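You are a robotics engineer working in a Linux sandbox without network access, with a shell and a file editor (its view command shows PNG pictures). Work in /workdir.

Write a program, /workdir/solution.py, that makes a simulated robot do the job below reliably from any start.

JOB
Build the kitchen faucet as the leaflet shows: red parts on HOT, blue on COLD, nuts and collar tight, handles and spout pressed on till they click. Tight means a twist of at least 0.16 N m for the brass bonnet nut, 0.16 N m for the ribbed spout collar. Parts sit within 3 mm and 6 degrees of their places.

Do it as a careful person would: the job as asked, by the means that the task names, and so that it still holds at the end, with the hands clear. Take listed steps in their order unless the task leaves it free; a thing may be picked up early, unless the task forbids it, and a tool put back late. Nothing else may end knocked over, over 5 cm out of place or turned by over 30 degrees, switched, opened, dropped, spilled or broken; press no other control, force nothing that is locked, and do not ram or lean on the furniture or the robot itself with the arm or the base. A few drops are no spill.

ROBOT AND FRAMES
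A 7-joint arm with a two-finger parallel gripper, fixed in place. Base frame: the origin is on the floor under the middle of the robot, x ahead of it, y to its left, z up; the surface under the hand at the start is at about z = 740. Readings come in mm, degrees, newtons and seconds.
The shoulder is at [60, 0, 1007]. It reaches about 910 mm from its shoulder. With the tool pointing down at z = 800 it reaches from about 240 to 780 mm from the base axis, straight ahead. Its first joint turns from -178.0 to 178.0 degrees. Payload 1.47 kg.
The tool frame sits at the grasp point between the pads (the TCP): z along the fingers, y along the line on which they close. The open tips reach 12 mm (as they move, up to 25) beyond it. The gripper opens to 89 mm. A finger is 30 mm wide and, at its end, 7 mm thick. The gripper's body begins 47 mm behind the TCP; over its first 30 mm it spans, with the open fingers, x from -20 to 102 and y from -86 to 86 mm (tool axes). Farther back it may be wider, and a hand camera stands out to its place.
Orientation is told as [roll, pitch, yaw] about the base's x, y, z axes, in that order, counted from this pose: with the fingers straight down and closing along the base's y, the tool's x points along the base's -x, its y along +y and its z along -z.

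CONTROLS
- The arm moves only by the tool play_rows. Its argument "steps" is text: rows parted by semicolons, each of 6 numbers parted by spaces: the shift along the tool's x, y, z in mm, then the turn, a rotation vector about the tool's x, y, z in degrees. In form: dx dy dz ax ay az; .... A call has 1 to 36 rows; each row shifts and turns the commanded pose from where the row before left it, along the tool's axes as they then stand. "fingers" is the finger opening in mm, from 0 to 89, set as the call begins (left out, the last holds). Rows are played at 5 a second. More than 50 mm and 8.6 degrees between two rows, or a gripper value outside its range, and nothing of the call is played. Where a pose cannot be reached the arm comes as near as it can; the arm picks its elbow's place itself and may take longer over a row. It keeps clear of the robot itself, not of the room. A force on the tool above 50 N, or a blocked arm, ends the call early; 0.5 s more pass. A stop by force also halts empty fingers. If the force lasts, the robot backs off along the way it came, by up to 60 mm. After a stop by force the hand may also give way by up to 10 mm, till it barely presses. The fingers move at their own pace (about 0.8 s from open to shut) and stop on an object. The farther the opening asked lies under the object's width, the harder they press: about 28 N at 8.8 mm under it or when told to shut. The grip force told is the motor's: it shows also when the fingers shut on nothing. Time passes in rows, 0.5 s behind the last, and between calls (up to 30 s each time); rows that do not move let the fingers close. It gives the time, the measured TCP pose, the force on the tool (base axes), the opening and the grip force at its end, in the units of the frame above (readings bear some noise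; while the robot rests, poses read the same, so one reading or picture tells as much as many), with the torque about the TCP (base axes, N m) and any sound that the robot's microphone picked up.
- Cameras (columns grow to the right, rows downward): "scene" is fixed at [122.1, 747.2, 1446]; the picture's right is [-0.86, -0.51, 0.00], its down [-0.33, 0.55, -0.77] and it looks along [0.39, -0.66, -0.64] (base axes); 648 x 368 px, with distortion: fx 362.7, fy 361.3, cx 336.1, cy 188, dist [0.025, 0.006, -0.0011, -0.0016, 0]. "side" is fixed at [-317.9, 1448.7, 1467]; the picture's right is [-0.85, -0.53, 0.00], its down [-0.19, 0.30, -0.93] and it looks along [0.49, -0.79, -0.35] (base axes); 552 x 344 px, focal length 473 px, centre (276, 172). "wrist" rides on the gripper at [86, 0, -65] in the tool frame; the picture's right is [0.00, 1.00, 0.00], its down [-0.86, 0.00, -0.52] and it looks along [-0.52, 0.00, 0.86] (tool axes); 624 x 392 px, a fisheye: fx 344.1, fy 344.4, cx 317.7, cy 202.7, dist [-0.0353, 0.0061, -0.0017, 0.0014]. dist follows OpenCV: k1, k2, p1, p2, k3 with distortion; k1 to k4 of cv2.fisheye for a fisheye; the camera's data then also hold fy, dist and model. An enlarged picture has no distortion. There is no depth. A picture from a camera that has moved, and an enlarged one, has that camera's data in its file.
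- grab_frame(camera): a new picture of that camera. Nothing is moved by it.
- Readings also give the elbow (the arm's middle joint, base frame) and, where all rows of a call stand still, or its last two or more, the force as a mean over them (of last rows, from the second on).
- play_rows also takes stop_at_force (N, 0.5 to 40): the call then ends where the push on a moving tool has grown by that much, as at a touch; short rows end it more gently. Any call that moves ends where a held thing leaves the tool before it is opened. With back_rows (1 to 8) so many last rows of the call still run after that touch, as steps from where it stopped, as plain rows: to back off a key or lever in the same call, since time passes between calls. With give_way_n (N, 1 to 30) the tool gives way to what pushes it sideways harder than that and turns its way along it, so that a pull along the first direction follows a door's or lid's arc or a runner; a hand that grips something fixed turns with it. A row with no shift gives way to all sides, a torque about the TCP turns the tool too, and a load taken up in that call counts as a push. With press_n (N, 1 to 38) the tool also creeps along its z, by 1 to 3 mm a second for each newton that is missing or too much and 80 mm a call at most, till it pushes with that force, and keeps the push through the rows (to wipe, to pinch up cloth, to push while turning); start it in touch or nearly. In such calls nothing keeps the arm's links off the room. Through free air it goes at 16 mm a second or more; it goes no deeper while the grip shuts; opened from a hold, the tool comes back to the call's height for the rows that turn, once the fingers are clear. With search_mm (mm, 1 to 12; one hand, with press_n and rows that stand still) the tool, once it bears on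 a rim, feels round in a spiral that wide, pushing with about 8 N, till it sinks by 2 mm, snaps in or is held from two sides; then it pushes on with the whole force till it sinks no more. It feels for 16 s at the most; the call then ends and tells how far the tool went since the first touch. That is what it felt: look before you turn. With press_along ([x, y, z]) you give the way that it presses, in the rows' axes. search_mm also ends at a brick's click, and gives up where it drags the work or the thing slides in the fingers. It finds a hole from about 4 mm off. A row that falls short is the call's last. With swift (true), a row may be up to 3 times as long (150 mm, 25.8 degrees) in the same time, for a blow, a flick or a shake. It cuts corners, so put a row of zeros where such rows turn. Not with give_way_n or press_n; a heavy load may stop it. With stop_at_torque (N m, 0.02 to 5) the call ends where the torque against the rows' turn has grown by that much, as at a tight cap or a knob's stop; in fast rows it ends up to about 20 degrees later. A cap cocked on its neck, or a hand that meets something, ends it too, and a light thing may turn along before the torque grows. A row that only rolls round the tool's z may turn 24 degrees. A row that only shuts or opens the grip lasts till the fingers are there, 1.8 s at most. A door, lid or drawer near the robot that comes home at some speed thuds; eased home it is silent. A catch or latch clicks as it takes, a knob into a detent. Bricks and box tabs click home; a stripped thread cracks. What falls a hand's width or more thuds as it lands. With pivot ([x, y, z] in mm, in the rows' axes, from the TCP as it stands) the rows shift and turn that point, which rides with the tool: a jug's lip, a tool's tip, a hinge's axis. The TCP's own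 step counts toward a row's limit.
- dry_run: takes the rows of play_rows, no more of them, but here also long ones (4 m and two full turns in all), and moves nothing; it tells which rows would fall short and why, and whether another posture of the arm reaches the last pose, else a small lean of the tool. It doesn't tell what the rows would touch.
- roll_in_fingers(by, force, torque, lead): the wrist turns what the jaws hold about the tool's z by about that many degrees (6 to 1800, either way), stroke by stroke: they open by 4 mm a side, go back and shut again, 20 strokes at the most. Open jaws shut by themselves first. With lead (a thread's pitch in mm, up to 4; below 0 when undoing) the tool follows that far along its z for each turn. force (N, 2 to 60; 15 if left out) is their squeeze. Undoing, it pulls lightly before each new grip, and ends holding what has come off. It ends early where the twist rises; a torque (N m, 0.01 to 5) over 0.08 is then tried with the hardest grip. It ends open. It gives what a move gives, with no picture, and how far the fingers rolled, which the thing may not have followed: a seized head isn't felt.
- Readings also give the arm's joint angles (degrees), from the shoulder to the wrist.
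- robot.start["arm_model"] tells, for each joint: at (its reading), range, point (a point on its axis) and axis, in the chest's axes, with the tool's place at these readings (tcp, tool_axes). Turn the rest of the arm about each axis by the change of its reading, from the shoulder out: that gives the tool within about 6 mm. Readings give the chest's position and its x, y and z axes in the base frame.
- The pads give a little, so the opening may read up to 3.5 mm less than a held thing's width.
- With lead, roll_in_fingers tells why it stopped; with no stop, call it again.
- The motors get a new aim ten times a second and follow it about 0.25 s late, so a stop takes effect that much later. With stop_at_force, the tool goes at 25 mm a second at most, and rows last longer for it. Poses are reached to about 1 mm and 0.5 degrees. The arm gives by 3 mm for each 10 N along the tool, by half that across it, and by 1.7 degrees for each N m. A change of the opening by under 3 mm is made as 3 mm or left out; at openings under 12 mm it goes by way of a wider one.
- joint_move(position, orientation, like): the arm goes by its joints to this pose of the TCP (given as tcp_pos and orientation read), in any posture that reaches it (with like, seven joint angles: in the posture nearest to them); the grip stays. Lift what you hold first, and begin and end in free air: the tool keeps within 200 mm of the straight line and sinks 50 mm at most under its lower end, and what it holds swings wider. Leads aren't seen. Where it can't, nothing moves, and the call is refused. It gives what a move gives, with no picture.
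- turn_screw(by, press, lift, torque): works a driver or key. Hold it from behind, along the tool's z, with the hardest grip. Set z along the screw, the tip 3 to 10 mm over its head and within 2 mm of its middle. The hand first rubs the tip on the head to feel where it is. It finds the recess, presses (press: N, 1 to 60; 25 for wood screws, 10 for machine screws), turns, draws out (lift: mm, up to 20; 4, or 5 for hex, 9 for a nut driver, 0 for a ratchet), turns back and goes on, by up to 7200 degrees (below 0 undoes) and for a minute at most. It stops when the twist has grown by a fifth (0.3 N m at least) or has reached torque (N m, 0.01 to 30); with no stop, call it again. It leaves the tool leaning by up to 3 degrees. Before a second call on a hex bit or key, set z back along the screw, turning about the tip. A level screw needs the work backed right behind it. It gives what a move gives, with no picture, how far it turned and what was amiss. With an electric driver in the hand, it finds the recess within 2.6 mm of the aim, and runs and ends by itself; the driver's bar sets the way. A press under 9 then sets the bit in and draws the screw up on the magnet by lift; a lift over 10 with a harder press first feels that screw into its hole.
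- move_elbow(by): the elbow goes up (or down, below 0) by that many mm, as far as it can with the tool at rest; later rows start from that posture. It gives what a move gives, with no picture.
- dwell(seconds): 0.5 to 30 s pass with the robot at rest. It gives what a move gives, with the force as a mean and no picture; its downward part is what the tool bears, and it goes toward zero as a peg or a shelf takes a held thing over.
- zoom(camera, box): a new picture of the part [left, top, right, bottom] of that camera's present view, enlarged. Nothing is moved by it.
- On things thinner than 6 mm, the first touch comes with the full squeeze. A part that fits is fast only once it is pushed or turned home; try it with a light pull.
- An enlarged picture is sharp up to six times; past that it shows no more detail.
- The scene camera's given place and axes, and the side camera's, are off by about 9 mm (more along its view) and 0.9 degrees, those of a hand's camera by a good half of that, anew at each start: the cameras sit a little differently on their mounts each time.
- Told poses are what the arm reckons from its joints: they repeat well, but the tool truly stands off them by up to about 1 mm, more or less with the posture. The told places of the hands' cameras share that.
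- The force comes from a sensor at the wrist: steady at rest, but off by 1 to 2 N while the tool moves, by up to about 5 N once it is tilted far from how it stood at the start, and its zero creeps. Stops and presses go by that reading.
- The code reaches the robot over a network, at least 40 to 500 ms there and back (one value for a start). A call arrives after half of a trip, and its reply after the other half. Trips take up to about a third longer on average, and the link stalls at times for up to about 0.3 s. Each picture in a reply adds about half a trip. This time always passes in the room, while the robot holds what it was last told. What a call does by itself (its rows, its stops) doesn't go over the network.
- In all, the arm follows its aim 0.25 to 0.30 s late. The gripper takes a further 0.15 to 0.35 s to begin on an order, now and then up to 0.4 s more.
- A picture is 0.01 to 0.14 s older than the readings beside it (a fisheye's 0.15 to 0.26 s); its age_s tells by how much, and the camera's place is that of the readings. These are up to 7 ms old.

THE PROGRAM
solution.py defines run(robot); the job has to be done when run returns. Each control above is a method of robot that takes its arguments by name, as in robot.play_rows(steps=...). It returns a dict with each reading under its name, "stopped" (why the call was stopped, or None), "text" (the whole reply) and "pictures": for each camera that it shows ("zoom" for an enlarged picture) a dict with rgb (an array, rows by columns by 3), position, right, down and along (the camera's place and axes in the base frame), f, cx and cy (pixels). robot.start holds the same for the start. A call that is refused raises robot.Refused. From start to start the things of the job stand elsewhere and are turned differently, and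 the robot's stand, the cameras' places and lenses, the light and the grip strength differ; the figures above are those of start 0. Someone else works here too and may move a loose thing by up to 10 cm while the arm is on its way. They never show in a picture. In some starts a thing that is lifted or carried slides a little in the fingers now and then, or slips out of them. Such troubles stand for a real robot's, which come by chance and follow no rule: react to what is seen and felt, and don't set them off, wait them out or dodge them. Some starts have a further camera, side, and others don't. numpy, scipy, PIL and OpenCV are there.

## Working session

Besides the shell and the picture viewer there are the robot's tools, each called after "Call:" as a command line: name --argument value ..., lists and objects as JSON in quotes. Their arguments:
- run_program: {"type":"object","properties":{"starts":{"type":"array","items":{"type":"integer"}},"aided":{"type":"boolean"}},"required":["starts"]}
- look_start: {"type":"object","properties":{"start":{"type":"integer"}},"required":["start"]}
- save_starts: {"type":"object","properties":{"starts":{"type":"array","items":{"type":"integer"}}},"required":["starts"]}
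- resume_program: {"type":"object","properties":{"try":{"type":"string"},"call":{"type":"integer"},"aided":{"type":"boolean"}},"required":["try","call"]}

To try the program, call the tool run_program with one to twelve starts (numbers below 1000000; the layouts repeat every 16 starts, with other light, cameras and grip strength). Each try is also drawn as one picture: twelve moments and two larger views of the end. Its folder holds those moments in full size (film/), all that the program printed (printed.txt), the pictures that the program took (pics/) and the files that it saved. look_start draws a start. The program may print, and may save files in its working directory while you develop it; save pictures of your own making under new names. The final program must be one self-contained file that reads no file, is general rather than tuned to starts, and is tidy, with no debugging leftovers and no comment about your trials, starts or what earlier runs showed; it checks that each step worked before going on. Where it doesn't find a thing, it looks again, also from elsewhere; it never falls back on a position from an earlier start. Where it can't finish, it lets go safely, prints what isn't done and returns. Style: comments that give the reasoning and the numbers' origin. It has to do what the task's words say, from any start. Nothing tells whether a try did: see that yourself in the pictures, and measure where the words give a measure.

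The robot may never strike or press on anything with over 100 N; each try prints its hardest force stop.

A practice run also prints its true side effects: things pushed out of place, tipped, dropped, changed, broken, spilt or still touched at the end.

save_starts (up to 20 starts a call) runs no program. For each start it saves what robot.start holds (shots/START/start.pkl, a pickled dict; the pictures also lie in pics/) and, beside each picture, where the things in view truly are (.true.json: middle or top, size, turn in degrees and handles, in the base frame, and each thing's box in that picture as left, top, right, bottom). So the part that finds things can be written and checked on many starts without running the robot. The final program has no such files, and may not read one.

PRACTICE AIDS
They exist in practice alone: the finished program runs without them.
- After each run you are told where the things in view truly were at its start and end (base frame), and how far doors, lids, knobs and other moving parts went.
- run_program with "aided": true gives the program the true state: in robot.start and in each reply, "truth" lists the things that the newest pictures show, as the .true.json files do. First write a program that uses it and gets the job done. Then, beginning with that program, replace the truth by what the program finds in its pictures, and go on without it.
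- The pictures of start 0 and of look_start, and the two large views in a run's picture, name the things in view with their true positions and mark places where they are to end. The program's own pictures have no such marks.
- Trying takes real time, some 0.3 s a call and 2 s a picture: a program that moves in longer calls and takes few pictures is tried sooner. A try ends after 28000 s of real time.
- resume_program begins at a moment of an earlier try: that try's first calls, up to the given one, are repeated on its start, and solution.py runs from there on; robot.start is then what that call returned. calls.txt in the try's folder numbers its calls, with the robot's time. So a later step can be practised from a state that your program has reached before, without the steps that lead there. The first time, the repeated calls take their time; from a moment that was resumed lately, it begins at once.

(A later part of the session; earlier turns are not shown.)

```bash
cd /workdir && cat dev/src/10_head.py dev/src/20_solids.py dev/src/30_shapes.py
```

```text
"""Builds the kitchen faucet as its leaflet shows.

Order: deck plate, cartridges, nuts and collar, bell covers, spout and handles.
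Every thing is found in the wrist camera's pictures by fitting its known edges.
Every move is checked against a model of the hand, the arm and the things found.
Units are mm, degrees, N and N m. A pose is a 4 x 4 matrix in the base frame.
"""
import collections
import contextlib
import functools
import itertools
import math
import re

import cv2
import numpy as np
from scipy.optimize import least_squares
from scipy.spatial.transform import Rotation

UP = np.array([0.0, 0.0, 1.0])
FINGERS_DOWN = np.diag([1.0, -1.0, -1.0])   # tool axes with the camera on the +x side
TOLD_ZERO = np.diag([-1.0, 1.0, -1.0])      # tool axes at the told orientation [0, 0, 0]
NOMINAL_BENCH = 740.0                       # from the task; measured once the deck is found


class Trouble(Exception):
    """A step did not work out; the caller may try it again."""


class Unreachable(Trouble):
    """No safe pose or way was found; nothing has moved."""


# ---------------------------------------------------------------- geometry

def turn(axis, degrees):
    return Rotation.from_euler(axis, degrees, degrees=True).as_matrix()


def pose(place=(0, 0, 0), axes=None):
    result = np.eye(4)
    result[:3, 3] = place
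    if axes is not None:
        result[:3, :3] = axes
    return result


def upright(x, y, z, yaw=0.0):
    return pose((x, y, z), turn('z', yaw))


def nudge(step):
    """The pose of a shift and a rotation vector."""
    return pose(step[:3], Rotation.from_rotvec(step[3:], degrees=True).as_matrix())


def shifted(frame, by):
    return pose(frame[:3, 3] + by, frame[:3, :3])


def inverse(frame):
    return pose(-frame[:3, :3].T @ frame[:3, 3], frame[:3, :3].T)


def carry(frame, points):
    return np.asarray(points, float) @ frame[:3, :3].T + frame[:3, 3]


def length(vectors):
    return np.linalg.norm(vectors, axis=-1)


def unit(vectors):
    return vectors / (length(vectors)[..., None] + 1e-12)


def wrap(degrees, period=360.0):
    return (degrees + period / 2) % period - period / 2


def bearing(vector):
    return math.degrees(math.atan2(vector[1], vector[0]))


def yaw_of(frame):
    return bearing(frame[:3, 0])


def lean_of(frame):
    return math.degrees(math.acos(np.clip(frame[2, 2], -1, 1)))


def apart(a, b):
    """Distance and angle between two poses."""
    angle = Rotation.from_matrix(a[:3, :3].T @ b[:3, :3]).magnitude()
    return length(a[:3, 3] - b[:3, 3]), math.degrees(angle)


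def tool_axes(heading, pitch=0.0):
    """The camera's side faces `heading`; pitch swings the fingers toward that side."""
    return turn('z', heading) @ FINGERS_DOWN @ turn('y', pitch)


def spread(reach, step):
    """Values from -reach to reach, through 0."""
    count = int(round(reach / step))
    return np.arange(-count, count + 1) * float(step)


# ---------------------------------------------------------------- solids

def block(middle, half, corner=0.0, axes=None):
    """A box whose upright edges are rounded: box, cylinder or slot-shaped plate."""
    return pose(middle, axes), np.array(half, float), corner


def drum(radius, bottom, top, x=0.0, y=0.0):
    return block((x, y, (bottom + top) / 2), (radius, radius, (top - bottom) / 2), radius)


def rod(start, end, radius):
    start, end = np.array(start, float), np.array(end, float)
    axes = Rotation.align_vectors([unit(end - start)], [UP])[0].as_matrix()
    return block((start + end) / 2, (radius, radius, length(end - start) / 2), radius, axes)


def placed(frame, blocks):
    return [(frame @ own, half, corner) for own, half, corner in blocks]


def skin(blocks, spacing=9.0):
    """Points that cover the sides of some blocks."""
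    points = []
    for frame, half, corner in blocks:
        flat = half[:2] - corner
        rim = [np.sign(d) * flat + corner * d for d in
               (turn('z', angle + 11.25)[:2, 0] for angle in np.arange(16) * 22.5)]
        rim = np.vstack([np.linspace(a, b, int(length(b - a) / spacing) + 1, endpoint=False)
                         for a, b in zip(rim, rim[1:] + rim[:1])])
        if half[:2].max() < spacing + 4:
            rim = rim[::2]
        for z in np.linspace(-half[2], half[2], int(half[2] / spacing) + 2):
            points.append(carry(frame, np.c_[rim, np.full(len(rim), z)]))
    return np.vstack(points)


class Solids:
    """Signed distances to a set of blocks."""

    def __init__(self, blocks):
        frames = np.array([inverse(b[0]) for b in blocks], np.float32)
        self.axes, self.offset = frames[:, :3, :3], frames[:, :3, 3:]
        self.corner = np.array([b[2] for b in blocks], np.float32)[:, None]
        self.half = np.array([b[1] for b in blocks], np.float32)[:, :, None]

    def each(self, points, chosen=slice(None)):
        local = np.abs(self.axes[chosen] @ points.T.astype(np.float32) + self.offset[chosen])
        x, y, z = (local - self.half[chosen]).transpose(1, 0, 2)
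        corner = self.corner[chosen]
        x, y = x + corner, y + corner
        side = np.hypot(np.maximum(x, 0), np.maximum(y, 0)) + np.minimum(np.maximum(x, y), 0) - corner
        return np.hypot(np.maximum(side, 0), np.maximum(z, 0)) + np.minimum(np.maximum(side, z), 0)

    def distance(self, points):
        # Blocks that cannot be the nearest for any point, or only from afar, are left out.
        middle = points.mean(0)
        from_middle = self.each(middle[None])[:, 0]
        chosen = from_middle <= max(from_middle.min(), length(points - middle).max() + 100)
        return self.each(points, chosen).min(0)

    def hide(self, points, eye):
        """Which points cannot be seen from the eye, by marching along their rays."""
        way, far = unit(eye - points), length(eye - points)
        gone, hidden = np.full(len(points), 1.0), np.zeros(len(points), bool)
        for _ in range(30):
            live = np.flatnonzero(~hidden & (gone < far))
            if not len(live):
                break
            gap = self.distance(points[live] + gone[live, None] * way[live])
            hidden[live] = gap < -0.4
            gone[live] += np.maximum(gap, 1.5 + 0.05 * gone[live])
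        return hidden


# ---------------------------------------------------------------- the hand

CAMERA_PLACE = np.array([86.0, 0.0, -65.0])       # in the tool frame, from the task
CAMERA_PITCH = 31.2                               # its view leans so far toward the fingers
WRIST_LENGTH = 247.0                              # from the TCP back to the wrist, by the arm's model
WRIST_BEND = 18.0                                 # a straighter wrist may flip over, and then reaches less
STRETCHED = 33.0                                  # elbow angle 10 degrees short of the longest reach


def tip_reach(gap):
    """How far the tips pass the TCP. They swing on 55 mm links: 12 mm open, 25 mm shut."""
    return math.sqrt(55 ** 2 - (gap / 2 - 8.5) ** 2) - 30


def knuckle(gap):
    """y and z of the linkage's outer bend, measured in pictures at three openings."""
    return np.interp(gap, (0, 30, 62, 89), (48, 61, 73, 82)), np.interp(gap, (0, 30, 62, 89), (-37, -45, -56, -69))


def finger_blocks(gap):
    """What the fingers hide from the camera, in the tool frame, with a little to spare."""
    tip, (bend_y, bend_z) = tip_reach(gap), knuckle(gap)
    blocks = []
    for side in (1, -1):
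        blocks += [block((0, side * (gap / 2 + 4.5), tip - 20), (15.5, 4, 20.5)),
                   block((0, side * (gap / 2 + 11), tip - 31), (13, 5, 23)),
                   rod((0, side * (gap / 2 + 13), tip - 45), (0, side * bend_y, bend_z), 12)]
    return blocks


def hand_balls(gap):
    """The hand as balls (x, y, z, radius) in the tool frame, measured in pictures of it.

    The pads are exact. The other balls are about 3 mm too large, as room for error.
    """
    tip, (bend_y, bend_z) = tip_reach(gap), knuckle(gap)
    balls = []
    for side in (1, -1):
        for x, back in itertools.product((-15, -7.5, 0, 7.5, 15), (0, 10, 20, 30, 40)):
            if back == 0 or abs(x) == 15:
                balls += [(x, side * (gap / 2 + y), tip - back, 0) for y in (0, 7)]
        for x, back in itertools.product((-5, 5), (13, 22, 31)):
            balls.append((x, side * (gap / 2 + 9), tip - back, 5))
        balls += [(x, side * (gap / 2 + 11), tip - 45, 8) for x in (-8, 8)]
        joints = [(gap / 2 + 11, tip - 45), (bend_y, bend_z), (45, -84)]
        for a, b in zip(joints, joints[1:]):
            balls += [(0, side * y, z, 9) for y, z in np.linspace(a, b, 5)[1:]]
        balls.append((0, side * 45, -164, 14))                          # cable plug
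    for z in (-58, -76, -95, -115, -135):                               # tapering body
        half = np.interp(z, (-150, -47), (37.5, 21)) - 9
        balls += [(x, y, z, 12) for x in (-half, half) for y in np.linspace(-41, 41, 6)]
        balls += [(0, y, z, 12) for y in (-41, 41)]
    balls += [(-44, y, z, 16) for y in (-8, 8) for z in (-92, -110)]    # box on the far side
    balls += [(x, 0, z, 11) for x, z in np.linspace((42, -118), (74, -94), 4)]
    balls += [(89, 0, -76, 26)]                                         # camera
    balls += [(0, 0, z, 43) for z in (-150, -175, -200, -225, -250)]    # flange and last link
    return np.array(balls, float)


def lowest_point(tool, gap):
    balls = hand_balls(gap)
    return (carry(tool, balls[:, :3])[:, 2] - balls[:, 3]).min()


class Kinematics:
    """The arm's posture for a tool pose, with the elbow straight above the reach."""

    def __init__(self, start):
        model = start['arm_model']
        chest = pose(start['chest position'], np.array(start['chest axes']).T)
        self.points = carry(chest, model['point'])
        self.axes = unit(np.array(model['axis']) @ chest[:3, :3].T)
        self.tool = chest @ pose(model['tcp'], np.array(model['tool_axes']).T)
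        self.at = np.radians(model['at'])
        self.limits = np.array(model['range'])
        self.shoulder = self.points[1]

    def forward(self, angles):
        count = len(angles)
        rotation, shift = np.tile(np.eye(3), (count, 1, 1)), np.zeros((count, 3))
        points, axes = [], []
        for joint in range(7):
            points.append(rotation @ self.points[joint] + shift)
            axes.append(rotation @ self.axes[joint])
            change = (angles[:, joint] - self.at[joint])[:, None] * self.axes[joint]
            rotation = rotation @ Rotation.from_rotvec(change).as_matrix()
            shift = points[-1] - rotation @ self.points[joint]
        return (rotation @ self.tool[:3, :3], rotation @ self.tool[:3, 3] + shift,
                np.stack(points, 1), np.stack(axes, 1))

    def solve(self, poses):
        """Joint angles, whether they reach each pose, and the places of the joints."""
        poses = np.asarray(poses)
        out = poses[:, :3, 3] - WRIST_LENGTH * poses[:, :3, 2] - self.shoulder
        azimuth = np.arctan2(out[:, 1], out[:, 0])
        facing = np.arctan2(poses[:, 0, 1], -poses[:, 1, 1])
        angles = np.tile(np.radians([0.0, 15, 0, 100, 0, 55, 0]), (len(poses), 1))
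        angles[:, 0] = azimuth
        angles[:, 6] = wrap(azimuth - facing, 2 * np.pi)
        lever = 200.0                                                     # weighs radians against mm
        for _ in range(22):
            rotation, place, points, axes = self.forward(angles)
            twist = Rotation.from_matrix(poses[:, :3, :3] @ rotation.transpose(0, 2, 1)).as_rotvec()
            error = np.c_[poses[:, :3, 3] - place, lever * twist]
            if np.abs(error).max() < 0.2:
                break
            slope = np.concatenate([np.cross(axes, place[:, None] - points), lever * axes], 2)
            slope[:, 2] = 0
            step = np.linalg.solve(slope @ slope.transpose(0, 2, 1) + 60 * np.eye(7), slope @ error[..., None])[..., 0]
            angles += step / np.maximum(1, np.abs(step).max(1, keepdims=True) / 0.4)
            angles[:, 3] = np.maximum(angles[:, 3], math.radians(STRETCHED))
        angles = np.degrees(angles)
        within = (angles > self.limits[:, 0] + 8) & (angles < self.limits[:, 1] - 8)
        within[:, 5] &= angles[:, 5] > WRIST_BEND
        # With the wrist near the base axis, small steps would swing the whole arm round.
        return angles, (length(error) < 1) & within.all(1) & (length(out[:, :2]) > 160), points


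# ---------------------------------------------------------------- the things
# All sizes were measured in enlarged pictures. A thing's origin is the middle of its foot.
# A curve is (points, tangents, radii): a sharp edge has radius 0; a round bar is given
# by its axis, because its outline depends on where it is seen from.

def ring(radius, z, x=0.0, y=0.0, start=0.0, span=360.0, share=1.0):
    """share: thins the points out, so that the ring counts for less in a fit."""
    count = int(share * span / 360 * (20 + 1.2 * radius))
    angle = np.radians(start + (np.arange(count) + 0.5) * span / count)
    cos, sin, zero = np.cos(angle), np.sin(angle), np.zeros(count)
    return np.c_[x + radius * cos, y + radius * sin, zero + z], np.c_[-sin, cos, zero], zero


def line(start, end, count, radius=0.0):
    start, end = np.array(start, float), np.array(end, float)
    points = start + ((np.arange(count) + 0.5) / count)[:, None] * (end - start)
    return points, np.tile(unit(end - start), (count, 1)), np.full(count, float(radius))


def outline(corners, spacing):
    corners = np.array(corners, float)
    return [line(a, b, max(2, int(length(b - a) / spacing))) for a, b in zip(corners, np.roll(corners, -1, 0))]


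def oblong(x, y, z, half_x, half_y, spacing):
    return outline([(x + i * half_x, y + j * half_y, z) for i, j in ((1, 1), (-1, 1), (-1, -1), (1, -1))], spacing)


class Shape:
    def __init__(self, curves, blocks, period=0.0, paint=None):
        """period: the turn about z after which it looks the same; 0 for a round thing.

        paint: points on its red or blue part.
        """
        self.paint = paint
        self.points, self.tangents, self.radii = (np.concatenate(c) for c in zip(*curves))
        self.blocks, self.period = blocks, period
        self.solids = Solids(blocks)
        self.skin = skin(blocks, 9.0 if np.ptp(self.points, axis=0).max() < 300 else 40.0)
        self.middle = (self.skin.min(0) + self.skin.max(0)) / 2
        self.height = self.skin[:, 2].max()

    def edges(self, eye):
        """Points and tangents of the edges that face an eye in the thing's own frame."""
        bar = self.radii > 0
        aside = unit(np.cross(self.tangents, self.points - eye)) * self.radii[:, None]
        points = np.vstack([self.points + aside, (self.points - aside)[bar]])
        tangents = np.vstack([self.tangents, self.tangents[bar]])
        seen = ~self.solids.hide(points, eye) & (length(np.cross(tangents, unit(points - eye))) > 0.25)
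        return points[seen], tangents[seen]


DECK_HEIGHT = 80.0       # its top over the bench
VALVE_SPACING = 101.6    # middle pipe to valve pipes
VALVE_TOP, MIDDLE_TOP = 33.4, 35.5
LABEL_X = -48.0
HANDLE_HUB = 23 * UP     # where its arms meet
SPOUT_BEND, SPOUT_STEM = 55.0, 151.5    # radius of the gooseneck, and the height where it begins

# The deck is screwed to the bench. In its frame, as measured in pictures: the bench's front
# edge and its near end, and the next workplace (a flat cover, small parts, then tall things).
BENCH_FRONT, BENCH_END = -229.0, -369.0
NEXT_WORKPLACE = [block((-95, 420, -71), (100, 33, 9)), block((110, 520, -57), (340, 80, 23)),
                  block((110, 880, 60), (340, 300, 140))]


def deck_shape():
    """Origin on the top, at the middle pipe. The labels lie toward -x."""
    curves = [ring(13.67, MIDDLE_TOP), ring(9.6, MIDDLE_TOP)]
    blocks = [block((0, 0, -10), (64, 158, 10)), drum(13.6, 0, MIDDLE_TOP), block((0, 0, -76), (12, 182, 4))]
    for y in (VALVE_SPACING, -VALVE_SPACING):
        curves += [ring(13.67, VALVE_TOP, y=y), ring(11.7, VALVE_TOP, y=y)] + oblong(LABEL_X, y, 0, 10, 22, 3)
        blocks += [drum(13.6, 0, VALVE_TOP, y=y), block((0, np.sign(y) * 147, -50), (61, 11, 30))]
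    return Shape(curves, blocks, 360)


def holder_shape():
    """Origin under the spout's hole; the strip with the two empty holes runs toward -x."""
    curves = oblong(0, 0, 33.5, 30, 25, 4) + [ring(10.5, 15.5, x=-95), ring(10.5, 15.5, x=-155), ring(3.6, 15.5, x=-49.7)]
    curves += [line((-35, y, 15.5), (-185, y, 15.5), 25) for y in (-25, 25)] + [line((-185, -25, 15.5), (-185, 25, 15.5), 10)]
    return Shape(curves, [block((0, 0, 17), (30, 25, 17)), block((-107, 0, 8), (78, 25, 8))], 360)


def leaflet_shape():
    """An A3 board that leans back toward +x on a flat foot. Origin: middle of its front edge."""
    back, top = 142.0, 265.0
    lean = turn('y', math.degrees(math.atan2(back, top)))
    face = block(np.array([back / 2, 0, top / 2]) + 5 * lean[:, 0], (5, 210, 150), axes=lean)
    foot = block((97, 0, 0), (97, 210, 4))
    return Shape(outline([(0, -210, 4), (0, 210, 4), (back, 210, top), (back, -210, top)], 8), [face, foot], 360)


def plate_shape():
    curves = [ring(14.5, 12, x=x) for x in (-VALVE_SPACING, 0, VALVE_SPACING)]
    curves += [line((-100, y, 11), (100, y, 11), 20) for y in (-27.3, 27.3)]
    curves += [ring(27.3, 11, 100, 0, -90, 180), ring(27.3, 11, -100, 0, 90, 180)]
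    return Shape(curves, [block((0, 0, 5.5), (128, 28, 5.5), 28)], 180)


def cartridge_shape():
    curves = [ring(3, 62), ring(10.15, 26.3), ring(10.15, 19), ring(10.1, 6.5), ring(10.15, 4),
              line((0, 0, 2), (0, 0, 26), 8, 10.1), line((0, 0, 27), (0, 0, 42), 8, 8), line((0, 0, 45), (0, 0, 61), 8, 4)]
    return Shape(curves, [drum(10.1, 0, 26.3), drum(8, 26.3, 43), drum(4, 43, 61.5)],
                 paint=np.vstack([ring(8.1, 35)[0], ring(6, 43.1)[0]]))


def nut_shape():
    corners = [turn('z', 60 * k) @ (19.65, 0, 15) for k in range(6)]
    slabs = [block((0, 0, 7.5), (9.8, 17, 7.5), axes=turn('z', 60 * k)) for k in range(3)]
    return Shape([ring(8.7, 15)] + outline(corners, 2.4), slabs, 60)


def collar_shape():
    return Shape([ring(19, 30), ring(10.5, 30)], [drum(19, 0, 30)])


def bell_shape():
    return Shape([ring(8.7, 36), ring(16, 36), ring(22.5, 31)],
                 [drum(24.5, 0, 24), drum(22.5, 24, 31), drum(16, 31, 36)])


def handle_shape():
    curves = [ring(9, 32.6), ring(12.1, 0), line((0, 0, 2), (0, 0, 16), 6, 12.1)]
    blocks = [drum(12, 0, 27), drum(9, 27, 32.6)]
    for k in range(4):
        way, hub = turn('z', 90 * k)[:, 0], HANDLE_HUB
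        onto_arm = pose(hub, turn('z', 90 * k) @ turn('y', 90))
        curves.append(line(hub + 13 * way, hub + 21 * way, 5, 4.4))
        for points, tangents, radii in (ring(5.9, 25, share=0.5), ring(4.4, 29, share=0.5)):        # the knob
            curves.append((carry(onto_arm, points), tangents @ onto_arm[:3, :3].T, radii))
        blocks += [rod(hub + 11 * way, hub + 29 * way, 4.4), rod(hub + 24 * way, hub + 26 * way, 5.8)]
    return Shape(curves, blocks, 90, np.vstack([ring(5, 32.7)[0], ring(12.2, 9, share=0.5)[0]]))


def spout_shape():
    """Origin at the tip of the spigot; the gooseneck bends toward +x."""
    bend = [np.array([SPOUT_BEND * (1 - math.cos(a)), 0, SPOUT_STEM + SPOUT_BEND * math.sin(a)])
            for a in np.radians(np.arange(0, 181, 15))]
    mouth = 2 * SPOUT_BEND
    curves = [ring(8.4, 0), ring(14, 37.3), ring(9.5, 47.7),        # spigot, flange, root of the stem
              line((0, 0, 55), bend[0], 14, 9.1), line((mouth, 0, 130), bend[-1], 5, 10)]
    curves += [line(a, b, 4, 9.1) for a, b in zip(bend, bend[1:])]
    blocks = [drum(8.4, 0, 37), drum(14, 36, 37.5), drum(9, 37, SPOUT_STEM), drum(9, 139, SPOUT_STEM, x=mouth),
              drum(12, 125, 139, x=mouth)] + [rod(a, b, 9) for a, b in zip(bend[::2], bend[2::2])]
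    return Shape(curves, blocks, 360)


SHAPES = {'deck': deck_shape(), 'holder': holder_shape(), 'leaflet': leaflet_shape(), 'plate': plate_shape(),
          'cartridge': cartridge_shape(), 'nut': nut_shape(), 'collar': collar_shape(), 'bell': bell_shape(),
          'handle': handle_shape(), 'spout': spout_shape()}


class Thing:
    def __init__(self, kind, frame=None, colour=None):
        self.kind, self.frame, self.colour = kind, frame, colour
        self.shape = SHAPES[kind]
        self.last_seen = None       # a point, while the thing is being looked for
        self.post = None            # y of the pipe that it belongs on
        self.mounted = False        # it is on that pipe, though perhaps not home yet

    def __str__(self):
        return f'{self.colour} {self.kind}' if self.colour else self.kind

    @property
    def middle(self):
        return carry(self.frame, self.shape.middle)

    @property
    def blocks(self):
        return [] if self.frame is None else placed(self.frame, self.shape.blocks)
```

```bash
cd /workdir && cat dev/src/40_vision.py dev/src/45_finding.py
```

```text
# ---------------------------------------------------------------- pictures

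class View:
    """A wrist picture with its camera, and the tool's pose and opening at that time."""

    def __init__(self, picture, tool, gap, mount, lens_shift=0.0):
        self.rgb = np.ascontiguousarray(picture['rgb'], np.uint8)
        self.size = np.array(self.rgb.shape[1::-1])
        left, _, right = np.linalg.svd(np.c_[picture['right'], picture['down'], picture['along']])
        # The camera's told place has an error of its own, so it is reckoned from the tool's.
        self.told = pose(carry(tool, CAMERA_PLACE), left @ right)
        self.focal = np.array([picture['f'], picture.get('fy', picture['f'])])
        self.fisheye = picture['dist'] if picture.get('model') == 'fisheye' else None
        self.centre = np.array([picture['cx'], picture['cy']]) + (0 if self.fisheye is None else lens_shift)
        self.tool, self.fingers = tool, placed(tool, finger_blocks(gap))
        self.smooth = cv2.GaussianBlur(self.rgb.astype(np.float32), (0, 0), 0.8)
        self.fields = {}
        self.set_mount(mount)

    def set_mount(self, mount):
        """mount: how the camera truly stands off its told pose (shift, rotation vector)."""
        self.camera = self.told @ nudge(mount)
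        self.eye = self.camera[:3, 3]

    def project(self, points):
        local = (points - self.eye) @ self.camera[:3, :3]
        if self.fisheye is None:
            return local[..., :2] / np.maximum(local[..., 2:], 1) * self.focal + self.centre
        off = np.hypot(local[..., 0], local[..., 1]) + 1e-9
        angle = np.arctan2(off, local[..., 2])
        bent = angle * np.polyval(np.r_[self.fisheye[::-1], 1], angle ** 2)
        return local[..., :2] * (bent / off)[..., None] * self.focal + self.centre

    def inside(self, pixels):
        return ((pixels > 3) & (pixels < self.size - 4)).all(-1)

    def scale_at(self, point):
        """Pixels per mm."""
        return self.focal[0] / length(point - self.eye)

    def sample(self, image, pixels):
        pixels = pixels.astype(np.float32)
        return cv2.remap(image, pixels[..., 0], pixels[..., 1], cv2.INTER_LINEAR, borderMode=cv2.BORDER_REPLICATE)

    def sees(self, points, blocks=()):
        seen = self.inside(self.project(points))
        if seen.any():
            seen[seen] = ~Solids(self.fingers + list(blocks)).hide(points[seen], self.eye)
        return seen

    def edges(self, shape, frame, blocks=()):
        """The shape's edges that this picture shows, in the shape's own frame."""
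        points, tangents = shape.edges(carry(inverse(frame), self.eye))
        seen = self.sees(carry(frame, points), blocks)
        return points[seen], tangents[seen]

    def normals(self, points, tangents):
        pixels = self.project(points)
        along = unit(self.project(points + 0.5 * tangents) - pixels)
        return pixels, np.stack([-along[..., 1], along[..., 0]], -1)

    def field(self, shrink):
        if shrink not in self.fields:
            self.fields[shrink] = edge_field(cv2.resize(self.rgb, None, fx=1 / shrink, fy=1 / shrink,
                                                        interpolation=cv2.INTER_AREA))
        return self.fields[shrink]

    def nearest_edges(self, points, tangents, reach):
        """For each model point the best edge within `reach` pixels: place, normal and weight."""
        pixels, normals = self.normals(points, tangents)
        steps = spread(reach + 1, 0.5)
        profile = self.sample(self.smooth, pixels[:, None] + steps[:, None] * normals[:, None])
        slope = length(profile[:, 2:] - profile[:, :-2])
        before, here, after, steps = slope[:, :-2], slope[:, 1:-1], slope[:, 2:], steps[2:-2]
        merit = ((here >= before) & (here > after)) * np.sqrt(here) * np.exp(-(steps / reach) ** 2)
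        best = np.arange(len(points)), merit.argmax(1)
        before, here, after = before[best], here[best], after[best]
        offset = steps[best[1]] + np.clip(0.25 * (before - after) / np.minimum(before - 2 * here + after, -1e-6), -0.3, 0.3)
        return pixels + offset[:, None] * normals, normals, (merit[best] > 0) * here / (here + 10)


def edge_field(image):
    """Edge direction at each pixel as (cos 2a, sin 2a), fading to 0 where there is no edge.

    Chrome is lighter or darker than the bench as the light falls, so the sign of an
    edge is ignored. A step of about 3 grey levels a pixel counts half.
    """
    image = cv2.GaussianBlur(image.astype(np.float32), (0, 0), 0.7)
    dx, dy = cv2.Sobel(image, -1, 1, 0, scale=1 / 8), cv2.Sobel(image, -1, 0, 1, scale=1 / 8)
    xx, yy, xy = (dx * dx).sum(2), (dy * dy).sum(2), (dx * dy).sum(2)
    # Dividing by the energy round about keeps the flanks of a strong edge from counting as edge.
    total = np.maximum(xx + yy, cv2.GaussianBlur(xx + yy, (0, 0), 1.5)) + 3 * 3.0 ** 2
    return np.dstack([(xx - yy) / total, 2 * xy / total])


def doubled(normals):
    return np.stack([normals[..., 0] ** 2 - normals[..., 1] ** 2, 2 * normals[..., 0] * normals[..., 1]], -1)


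def agreement(shape, views, frame, shifts, blocks=(), grain=1.0):
    """How well the pictures show the shape at `frame` moved by each shift: 1 at best, 0 by chance.

    grain (mm) is the error that may be left. A shape that is mostly hidden scores low.
    """
    total, count = np.zeros(len(shifts)), 0
    for view in views:
        points, tangents = view.edges(shape, frame, blocks)
        if not len(points):
            continue
        points = carry(frame, points)
        wanted = doubled(view.normals(points, tangents @ frame[:3, :3].T)[1])
        shrink = max(1, round(grain * view.scale_at(points.mean(0)) / 1.2))
        pixels = view.project(points + shifts[:, None])
        found = view.sample(view.field(shrink), (pixels + 0.5) / shrink - 0.5)
        total += ((found * wanted).sum(2) * view.inside(pixels)).sum(1)
        count += len(points)
    return total / max(count, 0.5 * len(shape.points))


def search(shape, views, frames, shifts, blocks=(), grain=1.0):
    """The best of all frames and shifts, with its score."""
    scores = np.array([agreement(shape, views, frame, shifts, blocks, grain) for frame in frames])
    which, shift = np.unravel_index(scores.argmax(), scores.shape)
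    return shifted(frames[which], shifts[shift]), scores.max()


def lattice(xs=(0,), ys=(0,), zs=(0,)):
    return np.array(list(itertools.product(xs, ys, zs)), float)


def turned(frame, angles):
    return [frame @ upright(0, 0, 0, angle) for angle in angles]


def fit(shape, views, frame, leeway, blocks=(), reaches=(2.0, 1.0, 0.6), pivot=None, mount=None):
    """Moves the shape onto the nearest edges. Returns its pose and the camera's mount.

    leeway: how far it may well move along and about the axes of `pivot` (its own frame if
    left out); 0 holds it. reaches: how far an edge is looked for in each round, in mm.
    If a mount is given, it is fitted too.
    """
    pivot = frame if pivot is None else pivot
    start = inverse(pivot) @ frame
    first = np.r_[np.zeros(6), np.zeros(6) if mount is None else mount]
    leeway = np.r_[leeway, np.zeros(6) if mount is None else MOUNT_LEEWAY]
    free = leeway > 0

    def unpack(values):
        state = first.copy()
        state[free] = values
        if mount is not None:
            for view in views:
                view.set_mount(state[6:])
        return pivot @ nudge(state[:6]) @ start, state[6:]

    def misses(values, matches):
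        now = unpack(values)[0]
        return np.concatenate([values / leeway[free]] + [
            2 * weight * ((view.project(carry(now, points)) - pixels) * normals).sum(1)
            for view, points, pixels, normals, weight in matches])

    values = first[free]
    for reach in reaches:
        now, matches = unpack(values)[0], []
        for view in views:
            points, tangents = view.edges(shape, now, blocks)
            if len(points):
                pixels = max(1.5, reach * view.scale_at(carry(now, points.mean(0))))
                matches.append((view, points) + view.nearest_edges(carry(now, points), tangents @ now[:3, :3].T, pixels))
        values = least_squares(misses, values, args=(matches,), loss='cauchy', f_scale=1.5, max_nfev=25).x
    return unpack(values)


MOUNT_LEEWAY = (5, 5, 8, 0.6, 0.6, 0.6)     # what the task tells of the hand camera's error


def tints(rgb):
    """How red and how blue each pixel is: about 1 on the painted parts, 0 or less on wood, brass and grey."""
    red, green, blue = np.moveaxis(np.log(rgb.astype(np.float32) + 6), -1, 0)
    return {'red': np.minimum(red - 2 * green + blue, 1.5 * (red - green)),
            'blue': np.minimum(blue - red, 2.5 * (blue - green))}


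class Plan:
    """A level grid over the bench, onto which pictures are redrawn as if from straight above."""

    def __init__(self, frame, xs, ys):
        self.step = xs[1] - xs[0]
        self.frame = frame
        self.points = carry(frame, np.stack(np.meshgrid(xs, ys, [0.0]), -1)[:, :, 0]).astype(np.float32)

    def draw(self, view, height):
        return view.sample(view.rgb, view.project(self.points + height * UP))

    def seen(self, view, height, blocks=()):
        coarse = self.points[::6, ::6] + height * UP
        seen = view.sees(coarse.reshape(-1, 3), blocks).reshape(coarse.shape[:2]).astype(np.float32)
        return cv2.resize(seen, self.points.shape[1::-1])


def peaks(score, spacing, floor, most):
    """Rows and columns of the highest local maxima, `spacing` cells apart or more."""
    size = 2 * int(spacing) + 1
    rows, columns = np.nonzero((score == cv2.dilate(score, np.ones((size, size), np.uint8))) & (score > floor))
    order = np.argsort(-score[rows, columns])[:most]
    return list(zip(rows[order], columns[order]))


def spot_deck(view):
    """The deck's rough pose from its red and blue labels, and the side (+1, -1 in y) that is HOT."""
    below = upright(view.eye[0], view.eye[1], NOMINAL_BENCH + DECK_HEIGHT)
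    plan = Plan(below, spread(520, 2), spread(520, 2))
    tint, seen = tints(plan.draw(view, 0)), plan.seen(view, 0)
    spots = {}
    for colour, image in tint.items():
        image = np.clip(image, 0, 0.6) * seen
        patch = cv2.GaussianBlur(image, (0, 0), 4) - cv2.GaussianBlur(image, (0, 0), 14)
        spots[colour] = [plan.points[spot].astype(float) for spot in peaks(patch, 10, 0.08, 12)]
    found = [(0.0, None, 0)]
    for red, blue in itertools.product(spots['red'], spots['blue']):
        if abs(length(red - blue) - 2 * VALVE_SPACING) < 20:
            for side in (1, -1):
                frame = upright(*(red + blue) / 2, bearing(side * (red - blue)) - 90) @ pose((-LABEL_X, 0, 0))
                frame, score = search(SHAPES['deck'], [view], turned(frame, spread(3, 1.5)),
                                      lattice(spread(8, 1.5), spread(8, 1.5), spread(16, 4)), grain=2)
                found.append((score, frame, side))
    return max(found, key=lambda item: item[0])



class Chart(Plan):
    """Several pictures laid over each other on one level grid.

    Redrawn for the height of an edge, all pictures show that edge at the same place,
    while things of other heights blur out. So matching there tells the kinds apart.
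    """

    def __init__(self, frame, half_x, half_y, views, blocks):
        super().__init__(frame, spread(half_x, 1.5), spread(half_y, 1.5))
        self.views, self.blocks, self.layers = views, blocks, {}

    def layer(self, height):
        """The mean edge field, redness and blueness at that height."""
        if height not in self.layers:
            total, weights = 0.0, 0.15
            for view in self.views:
                steep = unit(view.eye - self.points[::6, ::6])[..., 2] ** 3
                weight = (self.seen(view, height, self.blocks) * cv2.resize(steep, self.points.shape[1::-1]))[..., None]
                image = self.draw(view, height)
                colours = [np.clip(tint, 0, 0.6) for tint in tints(image).values()]
                total, weights = total + weight * np.dstack([edge_field(image)] + colours), weights + weight
            self.layers[height] = (total / weights).astype(np.float32)
        return self.layers[height]

    def by_edges(self, shape, most, yaws=None):
        """Rough frames where the shape's sharp, level edges show."""
        level = (shape.radii == 0) & (np.abs(shape.tangents[:, 2]) < 0.01) & (shape.points[:, 2] < 100)
        reach = length(shape.points[level, :2]).max()
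        skip = 2 if reach > 50 else 1       # long edges are found on a coarser grid, for speed
        step, half = self.step * skip, int(reach / self.step / skip) + 2
        if yaws is None:
            yaws = np.arange(0, shape.period or 1, min(20, math.degrees(1.5 * step / reach)))
        scores = [0.0] * len(yaws)
        for height in np.unique(shape.points[level, 2]):
            chosen = level & (shape.points[:, 2] == height)
            field = cv2.GaussianBlur(self.layer(height)[..., :2], (0, 0), 0.5 * skip)[::skip, ::skip]
            for index, yaw in enumerate(yaws):
                column, row = np.round((shape.points[chosen] @ turn('z', yaw).T)[:, :2] / step + half).astype(int).T
                kernel = np.zeros((2 * half + 1, 2 * half + 1, 2), np.float32)
                np.add.at(kernel, (row, column), doubled(shape.tangents[chosen] @ turn('z', yaw + 90).T) / level.sum())
                scores[index] += sum(cv2.filter2D(field[..., c], -1, kernel[..., c], borderType=cv2.BORDER_CONSTANT) for c in (0, 1))
        best = np.argmax(scores, 0)
        return [pose(self.points[::skip, ::skip][spot], self.frame[:3, :3] @ turn('z', yaws[best[spot]]))
                for spot in peaks(np.max(scores, 0), 20 / step, 0.06, most)]

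    def by_colour(self, colour, height, most):
        """Rough frames under patches of that colour, about 20 mm wide."""
        tint = self.layer(height)[..., 2 if colour == 'red' else 3]
        patch = cv2.GaussianBlur(tint, (0, 0), 3.5) - cv2.GaussianBlur(tint, (0, 0), 10)
        return [pose(self.points[spot], self.frame[:3, :3]) for spot in peaks(patch, 10, 0.03, most)]


def paint_share(thing, frame, views, blocks):
    """How much of the thing's painted part shows its colour, as far as it is in sight."""
    points, values = carry(frame, thing.shape.paint), []
    for view in views:
        seen = view.sees(points, list(blocks) + placed(frame, thing.shape.blocks))
        if seen.any():
            values.append(tints(view.sample(view.smooth, view.project(points[seen])[None]))[thing.colour][0])
    return (np.concatenate(values) > 0.2).mean() if values else 0.0


# Least agreement for a match: midway between right and wrong matches on this kit.
# Thin chrome bars show their edges badly, but the painted parts must show their colour too.
LEAST_AGREEMENT = {'plate': 0.42, 'nut': 0.46, 'collar': 0.5, 'bell': 0.44, 'handle': 0.2, 'cartridge': 0.2,
                   'holder': 0.25, 'leaflet': 0.25, 'spout': 0.25}


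def merit(thing, frame, views, blocks):
    """Above 1 if the pictures show the thing at that pose."""
    if thing.colour and paint_share(thing, frame, views, blocks) < 0.3:
        return 0.0
    return agreement(thing.shape, views, frame, lattice(), blocks)[0] / LEAST_AGREEMENT[thing.kind]


def match(thing, frame, views, blocks, reach=4.0):
    """Settles a thing that stands on the bench onto the pictures, from a rough frame."""
    shape = thing.shape
    yaws = (0,) if not shape.period else spread(shape.period // 20 * 10, 10) if shape.period <= 90 else spread(1, 1)
    grain = max(1.0, reach / 6)
    frame, _ = search(shape, views, turned(frame, yaws), lattice(spread(reach, grain), spread(reach, grain)), blocks, grain)
    leeway = (5, 5, 0, 0, 0, 10 if shape.period else 0)
    return fit(shape, views, frame, leeway, blocks, (1.5 * grain, 1.0, 0.7))[0]


def match_spout(frame, views, blocks):
    """Settles the spout, which stands in a hole and may have swivelled, onto the pictures.

    The hand sees it along the plane of its bend, so its lean in that plane is kept.
    """
    shape = SHAPES['spout']
    frame, _ = search(shape, views, turned(frame, spread(18, 1.5)), lattice(spread(2, 1), spread(2, 1)), blocks)
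    return fit(shape, views, frame, (0.7, 0.7, 0.1, 0.7, 0, 3), blocks, (1.5, 1.0, 0.6))[0]
```

```bash
cd /workdir && cat dev/src/50_motion.py
```

```text
# ---------------------------------------------------------------- moving

LIGHT_TOUCH = 5.0       # N; safely over the 2 N by which the force is off while the tool moves
HIGH_UP = 1170.0        # z of the TCP; the tips are then 140 mm over the leaflet, the tallest thing
OUT_OF_REACH = 'out of reach'


class Arm:
    """Plans and plays moves that keep the hand, the arm and what it holds off the known things."""

    def __init__(self, robot, obstacles):
        self.robot, self.obstacles = robot, obstacles
        self.reading = robot.start
        self.kinematics = Kinematics(robot.start)
        self.mount = np.zeros(6)
        self.lens_shift = np.zeros(2)       # of whole pictures against enlarged ones, in pixels
        self.lens = robot.start['pictures']['wrist']
        self.start = self.pose
        self.load = None        # (thing, its pose in the tool frame)
        self.asked_gap = self.gap
        self.clicks = 0
        self.stopped = None     # why the last call ended early

    @property
    def pose(self):
        return pose(self.reading['tcp_pos'], turn('xyz', self.reading['orientation']) @ TOLD_ZERO)

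    @property
    def gap(self):
        return self.reading['finger_gap']

    @property
    def force(self):
        return np.array(self.reading['ft_force'])

    @property
    def twist(self):
        return self.reading['moment'][2]

    def call(self, control, **arguments):
        try:
            self.reading = getattr(self.robot, control)(**arguments)
        except self.robot.Refused as refusal:
            raise Trouble(f'{control} was refused: {refusal}') from refusal
        text = self.reading['text']
        self.clicks += bool(re.search(r'^heard:.*(snap|click)', text, re.MULTILINE))
        self.stopped = self.reading['stopped'] or (OUT_OF_REACH if OUT_OF_REACH in text else None)
        if self.load and self.gap < self.asked_gap + 2:     # the fingers have shut on nothing
            thing, hold = self.load
            self.load, thing.frame, thing.last_seen = None, None, (self.pose @ hold)[:3, 3]
            raise Trouble(f'the {thing} slipped out of the fingers')

    # Poses are interpolated round the shoulder, and the heading is counted from the line of
    # reach. So a move neither cuts through the robot nor winds the last joint past its end.

    def polar(self, frame):
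        out = frame[:3, 3] - self.kinematics.shoulder
        heading, pitch, roll = Rotation.from_matrix(frame[:3, :3] @ FINGERS_DOWN).as_euler('ZYX', degrees=True)
        return np.array([length(out[:2]), bearing(out), frame[2, 3], wrap(heading - bearing(out)), -pitch, roll])

    def from_polar(self, values):
        reach, azimuth, z, heading, pitch, roll = np.atleast_2d(values).T
        frames = np.tile(np.eye(4), (len(z), 1, 1))
        frames[:, :3, :3] = turn('ZYX', np.c_[azimuth + heading, -pitch, roll]) @ FINGERS_DOWN
        frames[:, :2, 3] = self.kinematics.shoulder[:2] + (reach * [np.cos(np.radians(azimuth)), np.sin(np.radians(azimuth))]).T
        frames[:, 2, 3] = z
        return frames

    def course(self, stops, step, angle):
        """Poses along some stops (polar), at most `step` mm and `angle` degrees apart."""
        values = []
        for a, b in zip(stops, stops[1:]):
            change = b - a
            way = length([change[0], math.radians(change[1]) * max(a[0], b[0]), change[2]])
            swing = length([change[1] + change[3], change[4], change[5]])
            values += list(np.linspace(a, b, math.ceil(max(way / step, swing / angle, 1e-9)) + 1)[1:])
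        return self.from_polar(values)

    def room(self, frames, gap, solids, load=None, joints=None):
        """The least distance to the solids at each pose; of the forearm too if its joints are given."""
        frames, balls = np.asarray(frames), hand_balls(gap)
        if load is not None:
            balls = np.vstack([balls, np.pad(carry(load[1], load[0].shape.skin), ((0, 0), (0, 1)))])
        points = balls[:, :3] @ frames[:, :3, :3].transpose(0, 2, 1) + frames[:, None, :3, 3]
        radii = balls[:, 3]
        if joints is not None:
            wrist, elbow, flange = joints[:, 5], joints[:, 3], frames[:, :3, 3] - 215 * frames[:, :3, 2]
            links = [wrist + share * (elbow - wrist) for share in np.linspace(0, 1, 8)] + [(wrist + flange) / 2]
            points, radii = np.concatenate([points, np.stack(links, 1)], 1), np.r_[radii, np.full(len(links), 62.0)]
        gaps = [solids.distance(some.reshape(-1, 3)).reshape(len(some), -1)
                for some in np.array_split(points, math.ceil(len(points) / 6))]
        return (np.vstack(gaps) - radii).min(1)

    def clearance(self, frames, gap, solids, load=None):
        """As room(), but -inf where the arm does not reach."""
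        _, reached, joints = self.kinematics.solve(frames)
        result = np.full(len(frames), -np.inf)
        if reached.any():
            result[reached] = self.room(np.asarray(frames)[reached], gap, solids, load, joints[reached])
        return result

    def strain(self, frame):
        """A cost for poses that fold the arm up tightly or wind its last joint far round."""
        out = (frame[:3, 3] - self.kinematics.shoulder)[:2]
        wrist = out - WRIST_LENGTH * frame[:2, 2]
        return 0.2 * max(0, 280 - wrist @ unit(out)) + 0.3 * max(0, abs(self.polar(frame)[3]) - 120)

    def routes(self, a, b):
        """Ways from a to b (polar), the simple and low ones first."""
        yield [a, b]
        lowest = min(a[2], b[2])
        for reach, height in sorted(itertools.product((900, 620, 520, 420), range(860, 1130, 40)),
                                    key=lambda item: item[1] - 0.3 * min(item[0], 700)):
            if height > lowest:
                over_a, over_b = (np.r_[min(p[0], reach), p[1], max(p[2], height), p[3:]] for p in (a, b))
                yield [a, over_a, over_b, b]
                yield [a, np.r_[a[:2], over_a[2:]], over_a, over_b, np.r_[b[:2], over_b[2:]], b]
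        dice = np.random.default_rng(0)
        for _ in range(150):
            vias = [p + dice.uniform((-200, -12, 0, -30, -20, 0), (60, 12, 260, 30, 20, 0)) for p in (a, b)]
            yield [a] + vias + [b]

    def route(self, goal, gap, anyhow=False):
        """The first way that keeps 25 mm of room, less only near ends that have less themselves.

        anyhow: whether or not the usual posture reaches it.
        """
        solids, start = self.obstacles(), self.pose
        at_ends = self.room([start, goal], gap, solids, self.load)
        for stops in self.routes(self.polar(start), self.polar(goal)):
            frames = self.course(stops, 15, 6)
            needed = np.minimum.reduce([np.full(len(frames), 25.0)] + [
                room - 2 + 0.1 * length(frames[:, :3, 3] - end[:3, 3]) for room, end in zip(at_ends, (start, goal))])
            if (self.room(frames[::4], gap, solids, self.load) >= needed[::4]).all():
                # The start itself may lie within the margin that plans keep from the joints' ends.
                away = (length(frames[:, :3, 3] - start[:3, 3]) > 50) & (not anyhow)
                rooms = self.clearance(frames, gap, solids, self.load)
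                if not away.all():
                    rooms[~away] = self.room(frames[~away], gap, solids, self.load)
                if (rooms >= needed - 4).all():
                    return stops
        raise Unreachable('no free way')

    def play(self, frames, **options):
        """Plays poses as rows. Returns why it was stopped, if it was."""
        for first in range(0, len(frames), 36):
            rows, last = [], self.pose if first == 0 else frames[first - 1]
            for frame in frames[first:first + 36]:
                step = inverse(last) @ frame
                rows.append(np.r_[step[:3, 3], Rotation.from_matrix(step[:3, :3]).as_rotvec(degrees=True)])
                last = frame
            self.call('play_rows', steps='; '.join(' '.join(f'{v:.3f}' for v in row) for row in rows), **options)
            if self.stopped:
                break
        return self.stopped

    def straight(self, goal, step=20.0, **options):
        start = self.pose
        way, angle = apart(start, goal)
        swing = Rotation.from_matrix(start[:3, :3].T @ goal[:3, :3]).as_rotvec()
        shares = np.linspace(0, 1, math.ceil(max(way / step, angle / 5, 1)) + 1)[1:]
        return self.play([pose(start[:3, 3] + share * (goal - start)[:3, 3],
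                               start[:3, :3] @ Rotation.from_rotvec(share * swing).as_matrix())
                          for share in shares], **options)

    def settle(self, goal, points=((0, 0, 0),), within=0.3):
        """Nudges the tool till some points that ride with it are at their places, seen from above.

        The joints stick, so a pose is first reached only to about 1 mm, but it is read to 0.1 mm.
        """
        for _ in range(10):
            now = self.pose
            offs = carry(goal, points) - carry(now, points)
            off = offs.mean(0)
            askew = apart(now, goal)[1] > 0.7 or length((offs - off)[:, :2]).max() > within
            if length(off * (1, 1, 0.4)) < within and not askew:
                return
            if self.straight(goal if askew else shifted(now, 0.8 * off), stop_at_force=LIGHT_TOUCH):
                return

    def roll(self, degrees, step=22.0, **options):
        """Turns about the fingers' axis, clockwise as the hand sees it. Returns why it was stopped, if it was."""
        rows = max(1, math.ceil(abs(degrees) / step))
        self.call('play_rows', steps='; '.join([f'0 0 0 0 0 {degrees / rows:.2f}'] * rows), **options)
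        return self.stopped

    def fingers(self, gap):
        self.asked_gap = float(gap)
        self.call('play_rows', steps='; '.join(['0 0 0 0 0 0'] * 3), fingers=self.asked_gap)

    def push(self, line, force, floor, enough=lambda: False):
        """Pushes straight down, along the plumb line of a pose, with up to `force`; then eases off.

        It ends early with the TCP at the height `floor`, or when enough() says so. Returns the
        lowest pose. The arm gives by about 0.6 mm for each newton and also drifts outward under
        load, which jams a close fit. So it goes in short steps, each back toward the line and
        away from any side load.
        """
        tare, line = self.force, line.copy()
        self.straight(shifted(line, (floor - line[2, 3]) * UP), step=5, stop_at_force=3)
        start, asked = self.pose, np.zeros(3)
        for _ in range(70):
            now, load = self.pose, self.force - tare
            trace_push(self, line, load)
            if load[2] > force - 1 or now[2, 3] < floor + 0.5 or enough():
                break
            side = load * (1, 1, 0) * (length(load[:2]) > 1)
            line = shifted(line, 0.04 * side)
            step = 0.9 * (line - now)[:3, 3] + 0.25 * side
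            step[2] = -np.clip((force - load[2]) / 2, 0.7, 2.5)
            asked += step
            if self.play([shifted(now, step)]):     # after a stop, the aim is where the tool is
                start, asked = self.pose, np.zeros(3)
        lowest = self.pose
        # A seventh of the aim's lead is taken up by the joints' friction.
        self.straight(shifted(lowest, 0.86 * ((lowest - start)[:3, 3] - asked)), step=6)
        return lowest

    def travel(self, goal, gap=None):
        """Goes to a pose by a free way, setting the fingers as it starts."""
        for attempt in range(3):
            arrived = self.follow(self.route(goal, max(self.gap, gap or 0)), gap)
            if arrived and (attempt or self.load or not self.wound_up()):
                if np.any(np.array(apart(self.pose, goal)) > (3, 1.5)):
                    self.straight(goal)
                return
            if not self.load:
                self.unwind(goal)
        raise Trouble('the arm fell short')

    def follow(self, stops, gap=None):
        """Plays a route leg by leg. Returns whether the arm reached its end."""
        options = {} if gap is None else {'fingers': float(gap)}
        for leg in zip(stops, stops[1:]):
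            if np.abs(leg[1] - leg[0]).max() > 0.1 or leg[1] is stops[-1]:
                stopped = self.play(self.course(leg, 35, 8), **options)
                if stopped not in (None, OUT_OF_REACH):
                    raise Trouble(f'the move was stopped: {stopped}')
                self.raise_elbow()
                if stopped:
                    return False
        return True

    def withdraw(self, rise):
        """Backs the hand away from what it has let go, upward or along itself, whichever has more room."""
        start, solids = self.pose, self.obstacles()
        ways = [UP, unit(UP - start[:3, 2]), -start[:3, 2]]
        ends = [[shifted(start, share * rise * way) for share in (0.1, 0.2, 0.4, 0.7, 1)] for way in ways]
        rooms = [min(4, self.clearance(frames, self.gap, solids).min()) for frames in ends]
        if self.straight(ends[int(np.argmax(rooms))][-1], stop_at_force=10):
            raise Trouble('the hand is caught')

    def raise_elbow(self):
        """The arm lets its elbow drift aside and down; the plans count on it being on top."""
        planned, _, joints = self.kinematics.solve([self.pose])
        off = joints[0, 3] - self.reading['elbow']
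        trace_posture(self, planned[0], off)
        if length(off) > 50 and off[2] > 3:
            self.call('move_elbow', by=float(off[2] + 8))

    def wound_up(self):
        """With the upper arm upright, joints 1 and 3 lie in line and may wind up against each other."""
        angles = self.reading['joint angles']
        return abs(angles[2]) > 75 or angles[5] < 0

    def unwind(self, goal):
        """Goes high up to where the upper arm stands upright. There the joints unwind with the hand at rest."""
        reaches = np.arange(380, 560, 5)
        leans = self.kinematics.solve(self.from_polar([(reach, 0, HIGH_UP, 0, 0, 0) for reach in reaches]))[0][:, 1]
        here, there = (self.from_polar([reaches[np.abs(leans).argmin()], place[1], HIGH_UP, np.clip(place[3], -140, 140), 0, 0])[0]
                       for place in map(self.polar, (self.pose, goal)))
        self.follow(self.route(here, self.gap, anyhow=True))
        if self.pose[2, 3] < HIGH_UP - 40:
            raise Trouble('the arm cannot get up into free air')
        for end in (there, here):
            with contextlib.suppress(Trouble):
                trace('unwind', np.round(self.reading['joint angles']), self.reading['clock'])
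                return self.take_posture(end)

    def take_posture(self, goal):
        """By the joints, into the posture that the plans assume. Only for free air."""
        angles = self.kinematics.solve([goal])[0][0]
        told = Rotation.from_matrix(goal[:3, :3] @ TOLD_ZERO).as_euler('xyz', degrees=True)
        self.call('joint_move', position=goal[:3, 3].tolist(), orientation=told.tolist(), like=angles.tolist())

    def look(self, points=None):
        """A wrist picture; enlarged round some points if they are given."""
        self.call('dwell', seconds=0.5)         # a picture is up to 0.26 s old
        if points is None:
            picture = self.robot.grab_frame(camera='wrist')['pictures']['wrist']
        else:
            whole = self.expected_view()
            pixels = whole.project(np.reshape(points, (-1, 3)))
            middle = np.clip((pixels.min(0) + pixels.max(0)) / 2, 52, whole.size - 52)
            half = max(52, np.ptp(pixels, axis=0).max() / 2 + 4)        # 52: six times, the sharpest
            box = np.r_[np.maximum(middle - half, 0), np.minimum(middle + half, whole.size)]
            picture = self.robot.zoom(camera='wrist', box=[int(v) for v in box])['pictures']['zoom']
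        return View(picture, self.pose, self.gap, self.mount, self.lens_shift)

    def expected_view(self):
        """The camera as it stands now, for working out where things will show."""
        view = View(self.lens, self.start, self.gap, self.mount)
        view.told = self.pose @ inverse(self.start) @ view.told
        view.set_mount(self.mount)
        return view

    def viewpoint(self, target, distances, cost, blocks=(), gap=89.0):
        """The free and reachable pose of least cost(heading, pitch, way to the eye) that sees the target."""
        azimuth, options = bearing(target - self.kinematics.shoulder), []
        for heading, pitch, aim, distance in itertools.product(spread(150, 30), range(-15, 61, 15), (0, -15), distances):
            axes = tool_axes(azimuth + heading, pitch)
            back = -axes @ turn('y', -CAMERA_PITCH - aim)[:, 2]
            eye = target + distance * back
            frame = pose(eye - axes @ CAMERA_PLACE, axes)
            price = cost(heading, pitch, back) + 0.2 * abs(aim) + 0.1 * abs(distance - distances[0]) + self.strain(frame)
            options.append((price, eye, frame))
        options.sort(key=lambda option: option[0])
        solids, screens = self.obstacles(), Solids(blocks) if len(blocks) else None
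        for first in range(0, len(options), 40):
            batch = options[first:first + 40]
            for (_, eye, frame), room in zip(batch, self.clearance([option[2] for option in batch], gap, solids)):
                if room > 20 and not (screens and screens.hide(target + lattice((-15, 15), (-15, 15)), eye).any()):
                    return frame
        raise Unreachable('no place to look from')


def seen_from(way):
    """Cost of a viewpoint: its angle from the wanted way to the eye, and a little for a turned wrist."""
    return lambda heading, pitch, back: math.degrees(math.acos(min(1, back @ way))) + 0.08 * abs(heading)
```

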